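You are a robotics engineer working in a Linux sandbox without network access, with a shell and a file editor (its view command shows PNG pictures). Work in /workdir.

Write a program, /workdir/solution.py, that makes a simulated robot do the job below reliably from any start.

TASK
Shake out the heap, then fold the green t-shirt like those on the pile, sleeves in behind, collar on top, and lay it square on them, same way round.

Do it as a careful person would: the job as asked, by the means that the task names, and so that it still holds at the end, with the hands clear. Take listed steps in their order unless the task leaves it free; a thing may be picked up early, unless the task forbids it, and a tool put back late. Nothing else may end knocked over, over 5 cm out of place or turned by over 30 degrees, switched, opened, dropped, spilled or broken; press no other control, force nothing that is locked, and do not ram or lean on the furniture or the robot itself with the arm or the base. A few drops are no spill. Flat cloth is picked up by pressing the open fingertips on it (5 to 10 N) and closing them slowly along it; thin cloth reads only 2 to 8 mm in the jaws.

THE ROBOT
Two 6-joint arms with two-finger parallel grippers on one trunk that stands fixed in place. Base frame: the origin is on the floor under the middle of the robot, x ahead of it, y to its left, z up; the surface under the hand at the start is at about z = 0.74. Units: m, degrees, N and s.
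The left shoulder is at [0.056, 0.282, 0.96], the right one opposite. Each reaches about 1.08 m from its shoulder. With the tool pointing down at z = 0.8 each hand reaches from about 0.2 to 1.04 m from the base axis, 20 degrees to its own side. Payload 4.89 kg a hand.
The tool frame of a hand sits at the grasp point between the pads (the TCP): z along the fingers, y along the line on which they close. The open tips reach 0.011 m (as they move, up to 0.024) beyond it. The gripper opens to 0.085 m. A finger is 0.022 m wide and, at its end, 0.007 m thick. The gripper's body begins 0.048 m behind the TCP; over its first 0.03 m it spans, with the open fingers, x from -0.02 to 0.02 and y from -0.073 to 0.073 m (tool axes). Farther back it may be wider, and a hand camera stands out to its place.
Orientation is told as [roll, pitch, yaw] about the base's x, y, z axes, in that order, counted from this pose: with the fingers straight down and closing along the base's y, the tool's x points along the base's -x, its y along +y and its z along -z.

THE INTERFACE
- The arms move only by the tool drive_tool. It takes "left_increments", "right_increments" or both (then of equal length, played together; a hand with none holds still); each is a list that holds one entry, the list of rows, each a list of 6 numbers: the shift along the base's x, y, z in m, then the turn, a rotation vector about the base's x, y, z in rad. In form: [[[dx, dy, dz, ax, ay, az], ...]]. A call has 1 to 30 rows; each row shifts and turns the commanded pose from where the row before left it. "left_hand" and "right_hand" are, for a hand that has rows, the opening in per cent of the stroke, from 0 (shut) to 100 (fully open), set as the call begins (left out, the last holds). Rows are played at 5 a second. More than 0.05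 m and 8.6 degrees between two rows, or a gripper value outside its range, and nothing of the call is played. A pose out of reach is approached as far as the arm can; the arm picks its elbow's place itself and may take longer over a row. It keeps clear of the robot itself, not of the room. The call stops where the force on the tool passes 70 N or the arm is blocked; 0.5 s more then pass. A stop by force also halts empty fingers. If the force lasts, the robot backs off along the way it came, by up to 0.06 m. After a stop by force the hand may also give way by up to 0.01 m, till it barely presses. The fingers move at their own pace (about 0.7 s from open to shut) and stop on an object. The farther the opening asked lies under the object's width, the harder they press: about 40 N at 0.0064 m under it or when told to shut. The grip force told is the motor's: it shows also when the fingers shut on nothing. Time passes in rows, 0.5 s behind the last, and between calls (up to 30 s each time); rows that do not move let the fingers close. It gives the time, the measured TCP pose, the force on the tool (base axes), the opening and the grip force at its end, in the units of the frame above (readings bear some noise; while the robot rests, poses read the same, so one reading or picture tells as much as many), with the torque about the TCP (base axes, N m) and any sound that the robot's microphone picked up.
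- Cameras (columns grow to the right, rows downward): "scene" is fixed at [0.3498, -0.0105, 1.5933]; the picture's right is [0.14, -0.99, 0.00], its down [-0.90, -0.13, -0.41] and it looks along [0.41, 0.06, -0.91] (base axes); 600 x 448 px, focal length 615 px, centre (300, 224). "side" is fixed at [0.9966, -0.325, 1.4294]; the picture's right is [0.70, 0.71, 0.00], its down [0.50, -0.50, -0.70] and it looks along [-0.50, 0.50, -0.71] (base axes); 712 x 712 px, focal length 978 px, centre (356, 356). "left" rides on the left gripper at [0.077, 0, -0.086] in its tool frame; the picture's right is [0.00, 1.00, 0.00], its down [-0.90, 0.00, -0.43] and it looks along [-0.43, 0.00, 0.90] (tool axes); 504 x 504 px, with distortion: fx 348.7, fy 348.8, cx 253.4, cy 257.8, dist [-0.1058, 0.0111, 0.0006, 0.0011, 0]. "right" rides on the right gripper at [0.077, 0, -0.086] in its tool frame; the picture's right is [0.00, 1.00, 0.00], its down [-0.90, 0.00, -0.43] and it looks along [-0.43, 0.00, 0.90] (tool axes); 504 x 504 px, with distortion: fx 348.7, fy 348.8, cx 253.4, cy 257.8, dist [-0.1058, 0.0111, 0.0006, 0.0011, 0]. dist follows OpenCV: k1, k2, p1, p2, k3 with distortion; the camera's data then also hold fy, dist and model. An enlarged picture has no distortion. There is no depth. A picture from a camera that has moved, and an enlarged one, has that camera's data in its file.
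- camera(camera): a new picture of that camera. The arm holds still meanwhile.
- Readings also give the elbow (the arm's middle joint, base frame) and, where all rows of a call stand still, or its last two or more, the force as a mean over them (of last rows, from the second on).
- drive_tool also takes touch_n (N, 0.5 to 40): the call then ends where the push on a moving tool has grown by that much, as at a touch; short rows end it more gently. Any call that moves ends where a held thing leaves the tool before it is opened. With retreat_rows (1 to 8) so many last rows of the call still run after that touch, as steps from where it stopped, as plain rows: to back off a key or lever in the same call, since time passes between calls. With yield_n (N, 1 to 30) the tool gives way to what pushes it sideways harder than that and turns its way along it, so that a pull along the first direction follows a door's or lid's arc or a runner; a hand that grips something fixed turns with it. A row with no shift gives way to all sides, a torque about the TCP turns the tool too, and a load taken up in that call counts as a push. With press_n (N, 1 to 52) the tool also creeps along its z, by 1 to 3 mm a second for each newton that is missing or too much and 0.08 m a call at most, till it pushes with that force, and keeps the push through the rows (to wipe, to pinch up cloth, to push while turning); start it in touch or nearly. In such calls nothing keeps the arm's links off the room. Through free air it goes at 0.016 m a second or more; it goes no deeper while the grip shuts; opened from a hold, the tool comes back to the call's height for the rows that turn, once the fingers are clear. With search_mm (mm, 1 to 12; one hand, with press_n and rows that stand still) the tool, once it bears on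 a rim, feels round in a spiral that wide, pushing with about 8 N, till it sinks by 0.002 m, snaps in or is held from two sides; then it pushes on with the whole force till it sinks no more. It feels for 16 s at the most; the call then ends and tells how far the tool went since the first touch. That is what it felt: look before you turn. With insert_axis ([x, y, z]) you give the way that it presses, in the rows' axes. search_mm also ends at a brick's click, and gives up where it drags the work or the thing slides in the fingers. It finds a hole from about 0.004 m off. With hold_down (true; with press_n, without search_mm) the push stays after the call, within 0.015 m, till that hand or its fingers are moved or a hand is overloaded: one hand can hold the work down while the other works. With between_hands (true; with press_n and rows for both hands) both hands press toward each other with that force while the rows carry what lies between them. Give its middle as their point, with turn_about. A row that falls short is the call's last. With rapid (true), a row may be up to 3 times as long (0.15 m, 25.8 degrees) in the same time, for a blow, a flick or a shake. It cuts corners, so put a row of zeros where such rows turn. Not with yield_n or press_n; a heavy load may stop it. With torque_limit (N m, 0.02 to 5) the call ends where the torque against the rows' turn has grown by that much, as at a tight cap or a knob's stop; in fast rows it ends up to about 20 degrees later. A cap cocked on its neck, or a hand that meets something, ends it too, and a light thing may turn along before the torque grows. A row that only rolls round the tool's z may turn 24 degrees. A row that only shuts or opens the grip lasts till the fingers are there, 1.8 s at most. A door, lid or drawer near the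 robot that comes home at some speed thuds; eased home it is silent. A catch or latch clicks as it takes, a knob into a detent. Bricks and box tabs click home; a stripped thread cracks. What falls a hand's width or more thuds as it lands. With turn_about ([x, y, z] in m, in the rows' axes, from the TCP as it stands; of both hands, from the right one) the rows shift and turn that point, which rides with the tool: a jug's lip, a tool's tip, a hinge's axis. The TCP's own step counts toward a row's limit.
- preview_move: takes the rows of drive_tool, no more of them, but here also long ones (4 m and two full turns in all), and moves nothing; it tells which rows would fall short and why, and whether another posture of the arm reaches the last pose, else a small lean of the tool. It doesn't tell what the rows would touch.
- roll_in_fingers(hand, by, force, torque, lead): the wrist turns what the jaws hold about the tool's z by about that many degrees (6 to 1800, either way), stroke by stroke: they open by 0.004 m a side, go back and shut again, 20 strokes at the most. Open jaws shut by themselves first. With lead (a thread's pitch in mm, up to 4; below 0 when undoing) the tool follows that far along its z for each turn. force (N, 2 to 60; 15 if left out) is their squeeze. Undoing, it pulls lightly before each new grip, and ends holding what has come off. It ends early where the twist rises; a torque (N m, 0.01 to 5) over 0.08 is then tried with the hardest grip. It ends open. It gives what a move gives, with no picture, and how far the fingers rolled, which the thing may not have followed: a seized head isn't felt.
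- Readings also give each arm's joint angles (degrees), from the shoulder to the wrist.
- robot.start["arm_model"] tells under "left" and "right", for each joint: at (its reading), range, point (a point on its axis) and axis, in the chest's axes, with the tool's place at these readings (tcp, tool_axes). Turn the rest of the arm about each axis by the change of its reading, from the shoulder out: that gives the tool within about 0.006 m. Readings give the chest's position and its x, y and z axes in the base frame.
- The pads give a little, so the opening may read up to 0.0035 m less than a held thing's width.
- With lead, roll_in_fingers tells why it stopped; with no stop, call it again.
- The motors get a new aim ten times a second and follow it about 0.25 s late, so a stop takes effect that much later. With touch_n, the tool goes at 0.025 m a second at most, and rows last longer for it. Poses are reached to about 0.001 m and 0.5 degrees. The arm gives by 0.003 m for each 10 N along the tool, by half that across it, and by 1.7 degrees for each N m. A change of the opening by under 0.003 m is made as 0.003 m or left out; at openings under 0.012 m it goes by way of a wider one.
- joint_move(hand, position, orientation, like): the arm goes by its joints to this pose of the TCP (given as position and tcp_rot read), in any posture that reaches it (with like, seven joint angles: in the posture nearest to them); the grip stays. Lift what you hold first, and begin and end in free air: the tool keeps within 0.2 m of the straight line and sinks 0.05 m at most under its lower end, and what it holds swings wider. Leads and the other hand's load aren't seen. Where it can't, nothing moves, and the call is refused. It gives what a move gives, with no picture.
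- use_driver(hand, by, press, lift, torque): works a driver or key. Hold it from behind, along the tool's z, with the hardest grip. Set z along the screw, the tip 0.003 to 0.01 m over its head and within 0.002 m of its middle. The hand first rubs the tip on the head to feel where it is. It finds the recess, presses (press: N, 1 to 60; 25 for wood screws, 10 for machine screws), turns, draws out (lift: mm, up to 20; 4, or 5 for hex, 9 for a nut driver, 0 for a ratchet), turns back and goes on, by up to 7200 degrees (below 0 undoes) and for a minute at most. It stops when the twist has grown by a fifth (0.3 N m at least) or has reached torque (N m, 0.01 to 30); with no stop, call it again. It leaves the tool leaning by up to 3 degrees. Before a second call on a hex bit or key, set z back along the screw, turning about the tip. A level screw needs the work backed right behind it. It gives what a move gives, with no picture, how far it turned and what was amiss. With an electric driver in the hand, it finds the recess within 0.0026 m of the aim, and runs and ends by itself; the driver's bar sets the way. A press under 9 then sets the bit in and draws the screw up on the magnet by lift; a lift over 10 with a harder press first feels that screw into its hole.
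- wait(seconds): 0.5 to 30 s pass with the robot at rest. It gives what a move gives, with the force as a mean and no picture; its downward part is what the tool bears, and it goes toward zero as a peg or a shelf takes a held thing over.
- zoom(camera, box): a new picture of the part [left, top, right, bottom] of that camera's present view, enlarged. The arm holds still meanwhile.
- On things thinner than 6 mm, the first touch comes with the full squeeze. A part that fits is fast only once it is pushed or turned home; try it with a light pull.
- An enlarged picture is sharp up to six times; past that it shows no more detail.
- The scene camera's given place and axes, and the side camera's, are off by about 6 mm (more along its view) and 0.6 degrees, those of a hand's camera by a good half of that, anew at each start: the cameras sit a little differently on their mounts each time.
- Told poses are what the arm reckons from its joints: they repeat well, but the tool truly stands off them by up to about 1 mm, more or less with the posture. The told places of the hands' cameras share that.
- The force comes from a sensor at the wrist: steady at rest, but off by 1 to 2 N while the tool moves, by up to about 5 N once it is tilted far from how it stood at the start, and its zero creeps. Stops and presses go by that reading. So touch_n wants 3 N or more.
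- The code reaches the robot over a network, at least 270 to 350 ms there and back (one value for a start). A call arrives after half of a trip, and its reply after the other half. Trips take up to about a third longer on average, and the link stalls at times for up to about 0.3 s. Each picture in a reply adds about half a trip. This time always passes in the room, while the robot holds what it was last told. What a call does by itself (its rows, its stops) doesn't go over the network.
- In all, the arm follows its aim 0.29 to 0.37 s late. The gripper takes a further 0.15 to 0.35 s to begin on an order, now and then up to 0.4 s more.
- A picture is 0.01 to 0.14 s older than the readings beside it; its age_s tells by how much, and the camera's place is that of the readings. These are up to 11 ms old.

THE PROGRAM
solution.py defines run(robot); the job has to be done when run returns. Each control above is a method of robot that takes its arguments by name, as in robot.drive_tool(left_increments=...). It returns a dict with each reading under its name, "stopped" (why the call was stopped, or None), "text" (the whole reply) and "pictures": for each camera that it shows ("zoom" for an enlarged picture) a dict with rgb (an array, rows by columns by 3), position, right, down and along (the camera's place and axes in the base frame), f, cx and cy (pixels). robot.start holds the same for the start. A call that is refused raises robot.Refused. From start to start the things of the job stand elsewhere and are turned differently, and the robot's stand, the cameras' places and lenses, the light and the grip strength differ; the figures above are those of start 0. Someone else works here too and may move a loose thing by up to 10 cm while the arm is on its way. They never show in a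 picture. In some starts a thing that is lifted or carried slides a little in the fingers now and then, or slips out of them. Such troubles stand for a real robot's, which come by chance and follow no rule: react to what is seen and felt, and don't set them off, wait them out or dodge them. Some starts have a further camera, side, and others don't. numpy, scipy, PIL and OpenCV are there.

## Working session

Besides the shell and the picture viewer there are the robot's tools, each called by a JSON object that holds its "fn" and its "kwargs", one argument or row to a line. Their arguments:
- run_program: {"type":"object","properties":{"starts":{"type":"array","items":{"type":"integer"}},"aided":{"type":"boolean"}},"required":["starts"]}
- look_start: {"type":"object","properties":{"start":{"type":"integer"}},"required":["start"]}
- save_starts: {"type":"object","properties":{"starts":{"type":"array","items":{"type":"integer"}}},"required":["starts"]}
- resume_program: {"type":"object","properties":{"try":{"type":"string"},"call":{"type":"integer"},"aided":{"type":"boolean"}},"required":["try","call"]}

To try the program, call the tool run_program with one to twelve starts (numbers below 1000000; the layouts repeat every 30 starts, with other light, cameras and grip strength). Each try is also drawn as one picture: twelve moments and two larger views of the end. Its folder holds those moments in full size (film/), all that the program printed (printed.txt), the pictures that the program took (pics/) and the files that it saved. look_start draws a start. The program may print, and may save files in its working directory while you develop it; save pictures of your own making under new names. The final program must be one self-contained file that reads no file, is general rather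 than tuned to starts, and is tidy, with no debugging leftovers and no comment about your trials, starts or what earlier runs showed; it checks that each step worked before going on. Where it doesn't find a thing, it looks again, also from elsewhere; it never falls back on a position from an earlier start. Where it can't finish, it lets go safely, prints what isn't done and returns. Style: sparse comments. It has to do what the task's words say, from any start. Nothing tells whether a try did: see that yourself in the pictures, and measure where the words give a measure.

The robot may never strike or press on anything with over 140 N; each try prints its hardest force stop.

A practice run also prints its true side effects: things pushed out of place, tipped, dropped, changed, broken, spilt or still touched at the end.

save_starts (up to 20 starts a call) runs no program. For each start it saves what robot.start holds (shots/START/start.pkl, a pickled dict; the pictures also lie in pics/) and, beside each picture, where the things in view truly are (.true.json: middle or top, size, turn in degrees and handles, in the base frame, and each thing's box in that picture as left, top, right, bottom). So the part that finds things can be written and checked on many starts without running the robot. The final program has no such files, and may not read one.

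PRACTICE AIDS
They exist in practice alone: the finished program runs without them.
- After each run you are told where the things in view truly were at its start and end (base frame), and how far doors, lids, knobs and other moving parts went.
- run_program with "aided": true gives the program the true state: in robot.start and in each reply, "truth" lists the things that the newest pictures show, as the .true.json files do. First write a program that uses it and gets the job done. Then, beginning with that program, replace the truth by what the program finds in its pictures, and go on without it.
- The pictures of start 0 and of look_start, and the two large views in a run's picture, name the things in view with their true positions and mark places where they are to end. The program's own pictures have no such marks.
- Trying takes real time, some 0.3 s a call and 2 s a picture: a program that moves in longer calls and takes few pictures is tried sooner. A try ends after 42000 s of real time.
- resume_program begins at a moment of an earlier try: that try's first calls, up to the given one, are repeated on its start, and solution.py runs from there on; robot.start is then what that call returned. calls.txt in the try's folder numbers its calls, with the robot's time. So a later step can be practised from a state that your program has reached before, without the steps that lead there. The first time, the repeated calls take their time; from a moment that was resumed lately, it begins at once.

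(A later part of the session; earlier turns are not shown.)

```bash
cd /workdir && ls && wc -l src/*.py && cat src/a_arm.py src/b_see.py
```

```text
build.sh
dry.py
dry2.py
dry3.py
dry4.py
e1.py
e2.py
keys.py
lay.py
lib0.py
lib1.py
lib2.py
meas.py
pics
runs
sheet.py
shots
solution.py
src
src_008
src_013
src_014
st1.py
start0
t10.py
t11.py
t12.py
t2.py
t3.py
t4.py
t5.py
t6.py
t7.py
t8.py
t9.py
t_plan.py
tp.py
tv.py
vis.py
xb.sh
  293 src/a_arm.py
  249 src/b_exp.py
  190 src/b_see.py
  480 src/c_job.py
    3 src/v_var.py
   36 src/x_exp.py
    2 src/x_par.py
   72 src/z_dev.py
 1325 total
"""Shakes out a t-shirt, folds it and lays it on the pile of folded ones."""
import itertools

import cv2
import numpy as np
from scipy import ndimage as ndi
from scipy.spatial.transform import Rotation

HANDS = ("left", "right")
SIDE = {"left": 1, "right": -1}
UP = np.array([0.0, 0.0, 1.0])
TOOL_DOWN = np.diag([-1.0, 1.0, -1.0])
TABLE = 0.74
TIP = 0.022
FAST = 0.12


class Trouble(Exception):
    """A step did not work out."""


def unit(v):
    return np.asarray(v, float) / np.linalg.norm(v)


def heading(v):
    return np.degrees(np.arctan2(v[1], v[0]))


def direction(degrees):
    return np.array([np.cos(np.radians(degrees)), np.sin(np.radians(degrees))])


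def left_of(v):
    return np.array([-v[1], v[0]])


def wrap(degrees, period=360):
    return (degrees + period / 2) % period - period / 2


# ---- Arm model and path planning ----
# A pose is (x, y, z, lean x, lean y, yaw): the fingertips' place, the angles by which
# the fingers point toward +x and +y, and the turn about them.

BASES = np.array([[0.06, 0.42, 0.96], [0.06, -0.42, 0.96]])
BALLS = np.array([.015, .027, .027, .035, .027, .043, .043, .043, .045, .045, .045, .045, .045,
                  .045, .045, .042, .042, .042, .042, .058, .058, .058, .053, .053, .053, .053,
                  .062, .065, .07])
STEP = np.array([0.01, 0.01, 0.01, 5.0, 5.0, 5.0])
FREE = np.array([0.7, 0.7, 0.7, 0.3, 0.3, 0.2, 0.0])
HELD = np.array([12.0, 12.0, 12.0, 0.5, 0.5, 0.4, 0.0])
LEVEL = np.array([30.0, 30.0, 30.0, 0.5, 0.5, 1.2, 300.0])
EXACT = np.array([30.0, 30.0, 30.0, 30.0, 30.0, 30.0, 0.0])


def tool_axes(q):
    flat = q.reshape(-1, 6)
    lean = Rotation.from_rotvec(flat[:, [4, 3, 3]] * [1, -1, 0], degrees=True)
    yaw = Rotation.from_rotvec(flat[:, 5:] * UP, degrees=True)
    return ((lean * yaw).as_matrix() @ TOOL_DOWN).reshape(q.shape[:-1] + (3, 3))


def measured_pose(reading, hand):
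    turn = Rotation.from_euler("xyz", reading[hand + "_tcp_rot"], degrees=True)
    fingers = turn.apply(-UP)
    tip = np.array(reading[hand + "_position"]) + TIP * fingers
    sideways = np.hypot(*fingers[:2]) + 1e-9
    lean = fingers[:2] / sideways * np.degrees(np.arctan2(sideways, -fingers[2]))
    yaw = (Rotation.from_rotvec([-lean[1], lean[0], 0], degrees=True) * turn).as_rotvec(degrees=True)[2]
    ahead = arm_heading(hand, tip)
    return np.r_[tip, lean, ahead + wrap(yaw - ahead)]


def arm_heading(hand, point):
    return heading(point[:2] - BASES[HANDS.index(hand), :2]) + 10 * SIDE[hand]


def arm_shape(q):
    """For poses (..., 2, 6): tool axes, stretch of the arms, wrist rolls and balls that cover them."""
    axes = tool_axes(q)
    x, y, z = axes[..., 0], axes[..., 1], axes[..., 2]
    tip = q[..., :3]
    wrist = tip - (0.242 + TIP) * z
    out = wrist - BASES
    sides = np.array([1, -1])
    offset = np.arcsin(np.minimum(1, 0.134 / np.hypot(out[..., 0], out[..., 1])))
    azimuth = np.arctan2(out[..., 1], out[..., 0]) + sides * offset
    normal = np.stack([-np.sin(azimuth), np.cos(azimuth), 0 * azimuth], -1)
    inward = -sides[:, None] * normal
    link = np.cross(z, normal)
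    bend = np.linalg.norm(link, axis=-1)
    link /= bend[..., None]
    roll = np.degrees(np.arctan2((np.cross(link, x) * z).sum(-1), -(x * link).sum(-1)))
    roll = wrap(roll - q[..., 5] + np.degrees(azimuth)) + q[..., 5] - np.degrees(azimuth)
    joint = wrist - 0.1 * link - 0.134 * inward
    stretch = np.linalg.norm(joint - BASES, axis=-1)
    line = (joint - BASES) / stretch[..., None]
    span = np.clip(stretch, 0.1, 0.812)[..., None]
    along = (span ** 2 + 0.425 ** 2 - 0.392 ** 2) / (2 * span)
    upper = along * line + np.sqrt(np.maximum(0, 0.425 ** 2 - along ** 2)) * np.cross(line, normal)
    elbow = BASES + upper
    balls = [tip - 0.02 * z, tip - 0.075 * z + 0.035 * y, tip - 0.075 * z - 0.035 * y,
             tip - 0.118 * z + 0.08 * x, tip - 0.14 * z - 0.05 * x]
    balls += [wrist + k * z for k in (0.135, 0.09, 0.045, -0.02)]
    balls += [wrist - k * link for k in (-0.01, 0.05, 0.11)]
    balls += [joint + k * inward for k in (0.09, 0.04, -0.013)]
    balls += [joint + k * (elbow - joint) for k in (0.17, 0.36, 0.55, 0.74)]
    balls += [elbow + k * inward for k in (0.027, 0.09, 0.147)]
    balls += [BASES + k * upper + 0.138 * inward for k in (0.82, 0.64, 0.46, 0.28)]
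    balls += [BASES + 0.15 * inward, BASES + 0.05 * inward, BASES - 0.09 * UP + 0 * inward]
    return axes, stretch, roll, bend, np.stack(balls, -2)


def distances(a, b):
    squares = (a * a).sum(-1)[..., None] + (b * b).sum(-1)[..., None, :] - 2 * a @ b.swapaxes(-1, -2)
    return np.sqrt(np.maximum(squares, 0))


def gaps(balls):
    """Gaps between the arms, between each hand and its own upper arm, and to the camera's mast."""
    between = distances(balls[..., 0, :, :], balls[..., 1, :, :]) - BALLS - BALLS[:, None]
    own = distances(balls[..., :12, :], balls[..., 23:, :]) - BALLS[23:] - BALLS[:12, None]
    mast = np.hypot(balls[..., 0] - 0.02, balls[..., 1]) - BALLS - 0.04
    return np.concatenate([g.reshape(balls.shape[:-3] + (-1,)) for g in (between, own, mast)], -1)


def faults(q, level):
    """How far poses are from being reachable, clear of the table and clear of each other."""
    axes, stretch, roll, bend, balls = arm_shape(q)
    low = (balls[..., 1:, 2] - BALLS[1:]).min(-1)
    tight = np.linalg.norm(balls[..., 9, :2] - BASES[:, :2], axis=-1)
    over = np.concatenate([700 * (stretch - 0.79), 700 * (0.17 - stretch), 700 * (0.2 - tight), abs(roll) - 160,
                           900 * (TABLE + 0.012 - low), 60 * (0.45 - bend)], -1)
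    crowd = 500 * np.sqrt((np.maximum(0, 0.05 - gaps(balls)) ** 2).sum(-1))
    return np.concatenate([np.maximum(0, over), crowd[..., None], level * axes[..., 2, 1]], -1)


def relax(wish, weight, guess):
    """The poses (n, 2, 6) nearest to the wished ones that the arms can take, and their cost."""
    n = len(wish)
    pull = weight[..., :6].reshape(n, 12).copy()
    pull[0] = 1e3
    slope = np.kron(np.diff(np.eye(n), axis=0), np.diag(np.tile([1.0, 1.0, 1.0, 1.2, 1.2, 1.0], 2)))
    spring = np.diag(pull.ravel() ** 2) + slope.T @ slope
    probes = np.vstack([np.zeros(12), 0.02 * np.eye(12)])[:, None]

    def poses(shift):
        return wish + shift.reshape(shift.shape[:-1] + (2, 6)) * STEP

    def residual(shift):
        return faults(poses(shift), weight[..., 6]) * (np.arange(n) > 0)[:, None]

    def cost(shift):
        return shift.ravel() @ spring @ shift.ravel() + (residual(shift) ** 2).sum()

    shift, damping = ((guess - wish) / STEP).reshape(n, 12), 1.0
    best = cost(shift)
    for _ in range(40):
        if best < 0.05:
            break
        r = residual(shift + probes)
        jacobian = (r[1:] - r[0]).transpose(1, 2, 0) / 0.02
        matrix, gradient = spring.copy(), spring @ shift.ravel()
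        for i, j in enumerate(jacobian):
            block = slice(12 * i, 12 * i + 12)
            matrix[block, block] += j.T @ j
            gradient[block] += j.T @ r[0, i]
        for _ in range(7):
            trial = shift - np.linalg.solve(matrix + damping * np.eye(12 * n), gradient).reshape(n, 12)
            value = cost(trial)
            if value < best:
                break
            damping = 5 * damping + 0.1
        else:
            break
        gain, shift, best, damping = best - value, trial, value, damping / 4
        if gain < 0.004 * best:
            break
    return poses(shift), best


def is_safe(poses):
    """Whether no pose is much nearer to a limit than allowed, or than the first one is."""
    excess = faults(poses, 0).max(-1)
    return excess.max() < max(14, excess[0] + 2)


def route(start, legs):
    """Poses, one a row, through the legs.

    A leg maps hands to (pose, weights) and may give its "pace" (m a row) or its "rows".
    """
    wish, weight, timing = [start], [np.stack([EXACT] * 2)], []
    firm = np.stack([HELD] * 2)
    for leg in legs:
        begin = wish[-1]
        goal = np.stack([leg[h][0] if h in leg else begin[i] for i, h in enumerate(HANDS)])
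        loose = firm
        firm = np.stack([leg[h][1] if h in leg else firm[i] for i, h in enumerate(HANDS)])
        count = max(1, int(np.ceil(abs((goal - begin) / STEP / [8, 8, 8, 4, 4, 6]).max())))
        for k in range(1, count + 1):
            wish.append(begin + (goal - begin) * k / count)
            weight.append(firm if k == count else np.minimum(firm, loose))
            timing.append((leg.get("pace", FAST if "rows" in leg else 0.047), leg.get("rows", 0) / count))
    wish, weight, found = np.array(wish), np.array(weight), []
    for lean in (None, [[0, 0], [0, 0]], [[0, -35], [0, 15]]):
        guess = wish.copy()
        if lean is not None:
            guess[1:, :, 3:5] = lean
        knots, cost = relax(wish, weight, guess)
        found.append((cost + 1e4 * (not is_safe(rows_along(knots, timing))), knots))
        if found[-1][0] < 12 * len(wish):
            break
    cost, knots = min(found, key=lambda entry: entry[0])
    if cost >= 1e4:
        raise Trouble("the arms cannot take that way")
    return rows_along(knots, timing)


def steps_between(poses):
    """The TCPs' shifts and turns from pose to pose."""
    axes = tool_axes(poses)
    turns = axes[1:] @ axes[:-1].swapaxes(-1, -2)
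    turns = Rotation.from_matrix(turns.reshape(-1, 3, 3)).as_rotvec().reshape(-1, 2, 3)
    return np.concatenate([np.diff(poses[..., :3] - TIP * axes[..., 2], axis=0), turns], -1)


def rows_along(knots, timing):
    """Poses, one a row, that run along the knots."""
    steps = steps_between(knots)
    shift = np.linalg.norm(steps[..., :3], axis=-1).max(1)
    turn = np.degrees(np.linalg.norm(steps[..., 3:], axis=-1)).max(1)
    pace, least = np.array(timing).T
    need = np.max([shift / pace, turn / np.where(pace > 0.05, 15.0, 7.8), least + 1e-6], axis=0)
    clock = np.r_[0, np.cumsum(need)]
    times = np.linspace(0, clock[-1], max(1, int(np.ceil(clock[-1] - 0.01))) + 1)
    flat = knots.reshape(len(knots), 12)
    return np.stack([np.interp(times, clock, column) for column in flat.T], -1).reshape(-1, 2, 6)


def pose(point, z, yaw=0.0, lean=(0.0, 0.0)):
    return np.r_[point[:2], z, lean, yaw]


def raised(q, height):
    return q + np.r_[0, 0, height, 0, 0, 0]


class Arms:
    def __init__(self, robot):
        self.robot = robot
        self.note(robot.start)

    def note(self, reading):
        self.reading = reading
        self.poses = np.stack([measured_pose(reading, h) for h in HANDS])
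        self.at = dict(zip(HANDS, self.poses))

    def opening(self, hand):
        return self.reading[hand + "_opening"]

    def play(self, poses, jaws, **options):
        """Runs through the poses; jaws maps hands to openings in m."""
        rows = steps_between(poses)
        used = [h for i, h in enumerate(HANDS) if h in jaws or abs(rows[:, i].cumsum(0)).max() > 5e-4] or HANDS
        if np.linalg.norm(rows[..., :3], axis=-1).max() > 0.0495 or np.linalg.norm(rows[..., 3:], axis=-1).max() > 0.149:
            options["rapid"] = True
        for first in range(0, len(rows), 30):
            call = {h + "_increments": [rows[first:first + 30, HANDS.index(h)].tolist()] for h in used}
            if first == 0:
                call.update({h + "_hand": min(100.0, w / 0.00085) for h, w in jaws.items()})
            self.note(self.robot.drive_tool(**call, **options))
            if self.reading["stopped"]:
                break
        return self.reading["stopped"]

    def move(self, *legs, jaws=None):
        poses = route(self.poses, legs)
        stopped = self.play(poses, jaws or {})
        if stopped:
            raise Trouble(stopped)
        if np.linalg.norm(self.poses[:, :3] - poses[-1, :, :3], axis=-1).max() > 0.02:
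            raise Trouble("a hand fell short of its aim")

    def nudge(self, shifts, rows, rest=0, jaws=None, **options):
        """Shifts hands in a straight line, for moves that end by touch or that press."""
        shift = np.array([np.r_[shifts.get(h, np.zeros(3)), 0, 0, 0] for h in HANDS])
        parts = np.minimum(1, np.arange(rows + rest + 1) / rows)
        return self.play(self.poses + parts[:, None, None] * shift, jaws or {}, **options)

    def picture(self, camera):
        return self.robot.camera(camera=camera)["pictures"][camera]


# ---- Seeing ----

CELL = 0.002
GRID = np.stack(np.meshgrid(np.arange(0.1, 1.26, CELL), np.arange(-0.76, 0.76, CELL), indexing="ij"), -1)
COLLAR_RADIUS = 0.058
PRINT_CONTRAST = 0.95


def project(camera, points):
    d = points - np.asarray(camera["position"])
    depth = np.maximum(d @ np.asarray(camera["along"]), 1e-3)
    x, y = d @ np.asarray(camera["right"]) / depth, d @ np.asarray(camera["down"]) / depth
    k1, k2, p1, p2, k3 = camera.get("dist", np.zeros(5))
    r2 = np.minimum(x * x + y * y, 1.6)
    gain = 1 + r2 * (k1 + r2 * (k2 + r2 * k3))
    x, y = x * gain + 2 * p1 * x * y + p2 * (r2 + 2 * x * x), y * gain + p1 * (r2 + 2 * y * y) + 2 * p2 * x * y
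    return camera["cx"] + camera["f"] * x, camera["cy"] + camera.get("fy", camera["f"]) * y


def sample(layer, points):
    index = np.clip(np.rint((points - GRID[0, 0]) / CELL).astype(int), 0, np.array(layer.shape[:2]) - 1)
    return layer[index[..., 0], index[..., 1]]


def patch(origin, axis, along, across):
    """A grid of points that spans the given ranges along an axis and to its left."""
    a, b = np.meshgrid(np.arange(*along, 2 * CELL), np.arange(*across, 2 * CELL))
    return origin + a.reshape(-1, 1) * axis + b.reshape(-1, 1) * left_of(axis)


def blobs(mask, least):
    """The connected parts of at least that area, the largest first."""
    labels, _ = ndi.label(ndi.binary_opening(mask))
    areas = np.bincount(labels.ravel())[1:] * CELL ** 2
    return [labels == i + 1 for i in np.argsort(-areas) if areas[i] >= least]


class View:
    """A hand camera's picture laid flat on the plane at height z, its colours told against the table's."""

    def __init__(self, camera, z):
        self.camera, self.z = camera, z
        column, row = project(camera, np.concatenate([GRID, np.full(GRID.shape[:2] + (1,), z)], -1))
        smooth = cv2.GaussianBlur(camera["rgb"].astype(np.float32), (0, 0), 0.7)
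        rgb = cv2.remap(smooth, column.astype(np.float32), row.astype(np.float32), cv2.INTER_LINEAR)
        across, down = abs(column / smooth.shape[1] - 0.5), row / smooth.shape[0]
        fingers = (down > 0.9) | ((across > 0.2) & (down > 0.59))
        self.seen = (across < 0.495) & (down > 0.005) & ~fingers
        self.light = np.log(rgb[..., 1] + 4)
        chroma = self.light[..., None] - np.log(rgb[..., ::2] + 4)
        grey = self.seen & (abs(chroma - [0.05, 0.08]).max(-1) < 0.13) & (rgb[..., 1] > 60)
        self.chroma = chroma - (np.median(chroma[grey], 0) if grey.any() else [0.05, 0.1])
        self.green = self.seen & (self.chroma[..., 0] > 0.27) & (self.chroma[..., 1] > -0.07)
        self.table = self.seen & (abs(ndi.uniform_filter(self.chroma, (3, 3, 1))).max(-1) < 0.1) & (rgb[..., 1] > 45)

    def near_edge(self):
        """The x up to which the table is seen to come toward the robot."""
        top = blobs(self.table, 0)[0]
        return np.median(GRID[top.argmax(0)[top.sum(0) > 50], 0, 0])

    def shirt(self):
        """The largest piece of green cloth, with the bright print on it."""
        green = ndi.binary_opening(self.green)
        parts = blobs(ndi.binary_closing(green, iterations=5), 0.008)
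        if not parts:
            return None
        hull = cv2.convexHull(np.argwhere(parts[0].T).astype(np.int32))
        inside = cv2.fillConvexPoly(np.zeros(green.shape, np.uint8), hull, 1) > 0
        red = self.light - self.chroma[..., 0]
        around = ndi.gaussian_filter(red * green, 10) / (ndi.gaussian_filter(1.0 * green, 10) + 1e-6)
        printed = ndi.binary_opening(inside & (red > around + PRINT_CONTRAST))
        return Garment(self, blobs(ndi.binary_closing(parts[0] | printed, iterations=3), 0)[0], green)

    def pile(self):
        """The top of the pile: an evenly coloured oblong of the size of a folded shirt."""
        soft = ndi.gaussian_filter(self.chroma, (1.5, 1.5, 0))
        slope = np.linalg.norm(np.gradient(soft, axis=(0, 1)), axis=(0, -1))
        coloured = self.seen & ~self.green & (abs(soft).max(-1) > 0.13)
        for part in blobs(coloured & (slope < 0.012), 0.012):
            alike = np.linalg.norm(self.chroma - np.median(soft[part], 0), axis=-1) < 0.17
            top = Garment(self, blobs(alike & ndi.binary_dilation(part, iterations=10), 0)[0], alike)
            sides = cv2.minAreaRect(top.points.astype(np.float32))[1]
            if 0.1 < min(sides) and max(sides) < 0.33 and top.area > 0.7 * np.prod(sides):
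                return top
        return None


class Garment:
    """A shirt as one view shows it."""

    def __init__(self, view, region, colour):
        self.view, self.cloth = view, region & colour
        self.mask = ndi.binary_fill_holes(region)
        self.points = GRID[self.mask]
        self.centre = self.points.mean(0)
        self.area = len(self.points) * CELL ** 2
        self.whole = view.seen[ndi.binary_dilation(self.mask, iterations=3)].all()
        self.face_up = (self.mask & ~colour).sum() * CELL ** 2 > 0.002

    def span(self, origin, axis, band=0.005):
        """How far the outline reaches back and forth on the line along the axis."""
        offsets = self.points - origin
        reach = (offsets @ axis)[abs(offsets @ left_of(axis)) < band]
        if len(reach) < 5:
            raise Trouble("the shirt is not where it should be")
        return np.percentile(reach, [0.5, 99.5])

    def long_axis(self):
        """The direction of the outline's length, away from the robot."""
        box = cv2.boxPoints(cv2.minAreaRect(self.points.astype(np.float32)))
        axis = unit(max(box[1] - box[0], box[2] - box[1], key=np.linalg.norm))
        return axis if axis[0] > 0 else -axis

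    def middle_line(self, origin, axis, levels):
        """The point beside the origin and the direction of the line midway between the sides, and the width."""
        sides = np.array([self.span(origin + k * axis, left_of(axis)) for k in levels])
        slope, shift = np.polyfit(levels, sides.mean(1), 1)
        return origin + shift * left_of(axis), unit(axis + slope * left_of(axis)), np.median(np.diff(sides))

    def corners(self):
        """The outline's convex corners, each with its outward direction."""
        outline = max(cv2.findContours(self.mask.astype(np.uint8), cv2.RETR_EXTERNAL, cv2.CHAIN_APPROX_NONE)[0], key=len)
        found = []
        for column, row in cv2.approxPolyDP(outline, 0.007 / CELL, True)[:, 0]:
            tip = GRID[row, column]
            near = self.points[np.linalg.norm(self.points - tip, axis=1) < 0.025]
            if len(near) * CELL ** 2 < 0.47 * np.pi * 0.025 ** 2:
                outward = unit(tip - near.mean(0))
                found.append((near[np.argsort(near @ outward)[-3:]].mean(0), outward))
        return found

    def hem(self):
        """The hem's corners, left and right as seen toward the collar, if the body lies flat."""
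        best, score = None, 0.9
        for (left, _), (right, _) in itertools.permutations(self.corners(), 2):
            half = np.linalg.norm(left - right) / 2
            if not 0.13 < half < 0.175:
                continue
            middle, axis = (left + right) / 2, -left_of(unit(left - right))
            body = patch(middle, axis, (0.015, 0.19), (0.02 - half, half - 0.02))
            around = (((-0.04, -0.02), (-half, half)), ((0, 0.15), (half + 0.035, half + 0.05)),
                      ((0, 0.15), (-half - 0.05, -half - 0.035)))
            fit = sample(self.mask, body).mean() - max(sample(self.mask, patch(middle, axis, *a)).mean() for a in around)
            if fit > score:
                best, score = (middle, axis), fit
        if best is None:
            return None
        middle, axis = best
        lower = self.points[(self.points - middle) @ axis < 0.06]
        return np.array([lower[np.argsort(lower @ (s * left_of(axis) - axis))[-3:]].mean(0) for s in (1, -1)])

    def collar(self, axis):
        """The centre of the collar seam's arc at the end that the axis points to, and how dark the arc is."""
        light = self.view.light
        seams = ndi.gaussian_filter(light, 4) - ndi.gaussian_filter(light, 1)
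        seams = np.clip(seams, -0.04, 0.04) * ndi.binary_erosion(self.cloth, iterations=3)
        end = self.span(self.centre, axis, 0.06)[1]
        centres = patch(self.centre, axis, (end - 0.026, end + 0.018), (-0.07, 0.07))
        arc = direction(heading(-axis) + np.arange(-70, 71, 2.5)).T * COLLAR_RADIUS
        darkness = sample(seams, centres[:, None] + arc).mean(1)
        return centres[darkness > 0.9 * darkness.max()].mean(0) if darkness.max() > 0 else centres.mean(0), darkness.max()


class Pile:
    """The place, size, heading and colour of the pile's top shirt."""

    def __init__(self, top):
        self.z, self.colour = top.view.z, np.median(top.view.chroma[top.mask], 0)
        axis = max(top.long_axis(), -top.long_axis(), key=lambda a: top.collar(a)[1])
        middle, self.axis, self.width = top.middle_line(top.centre, axis, np.linspace(-0.07, 0.07, 8))
        back, front = top.span(middle, self.axis, 0.07)
        self.centre, self.length = middle + (back + front) / 2 * self.axis, front - back
        self.size = np.array([self.length, self.width])

    def offsets(self, points):
        """Places along the pile and across it, from its middle."""
        return (points - self.centre) @ np.array([self.axis, left_of(self.axis)]).T

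    def distance(self, points):
        return (abs(self.offsets(points)) - self.size / 2).max(-1)


def height_between(first, second):
    """The height of a flat thing that two views show from different places."""
    eyes = np.array([g.view.camera["position"] for g in (first, second)])
    rays = np.array([np.r_[g.centre, g.view.z] for g in (first, second)]) - eyes
    lengths = np.linalg.lstsq(rays.T * [1, -1], eyes[1] - eyes[0], rcond=None)[0]
    return (eyes + lengths[:, None] * rays)[:, 2].mean()
```

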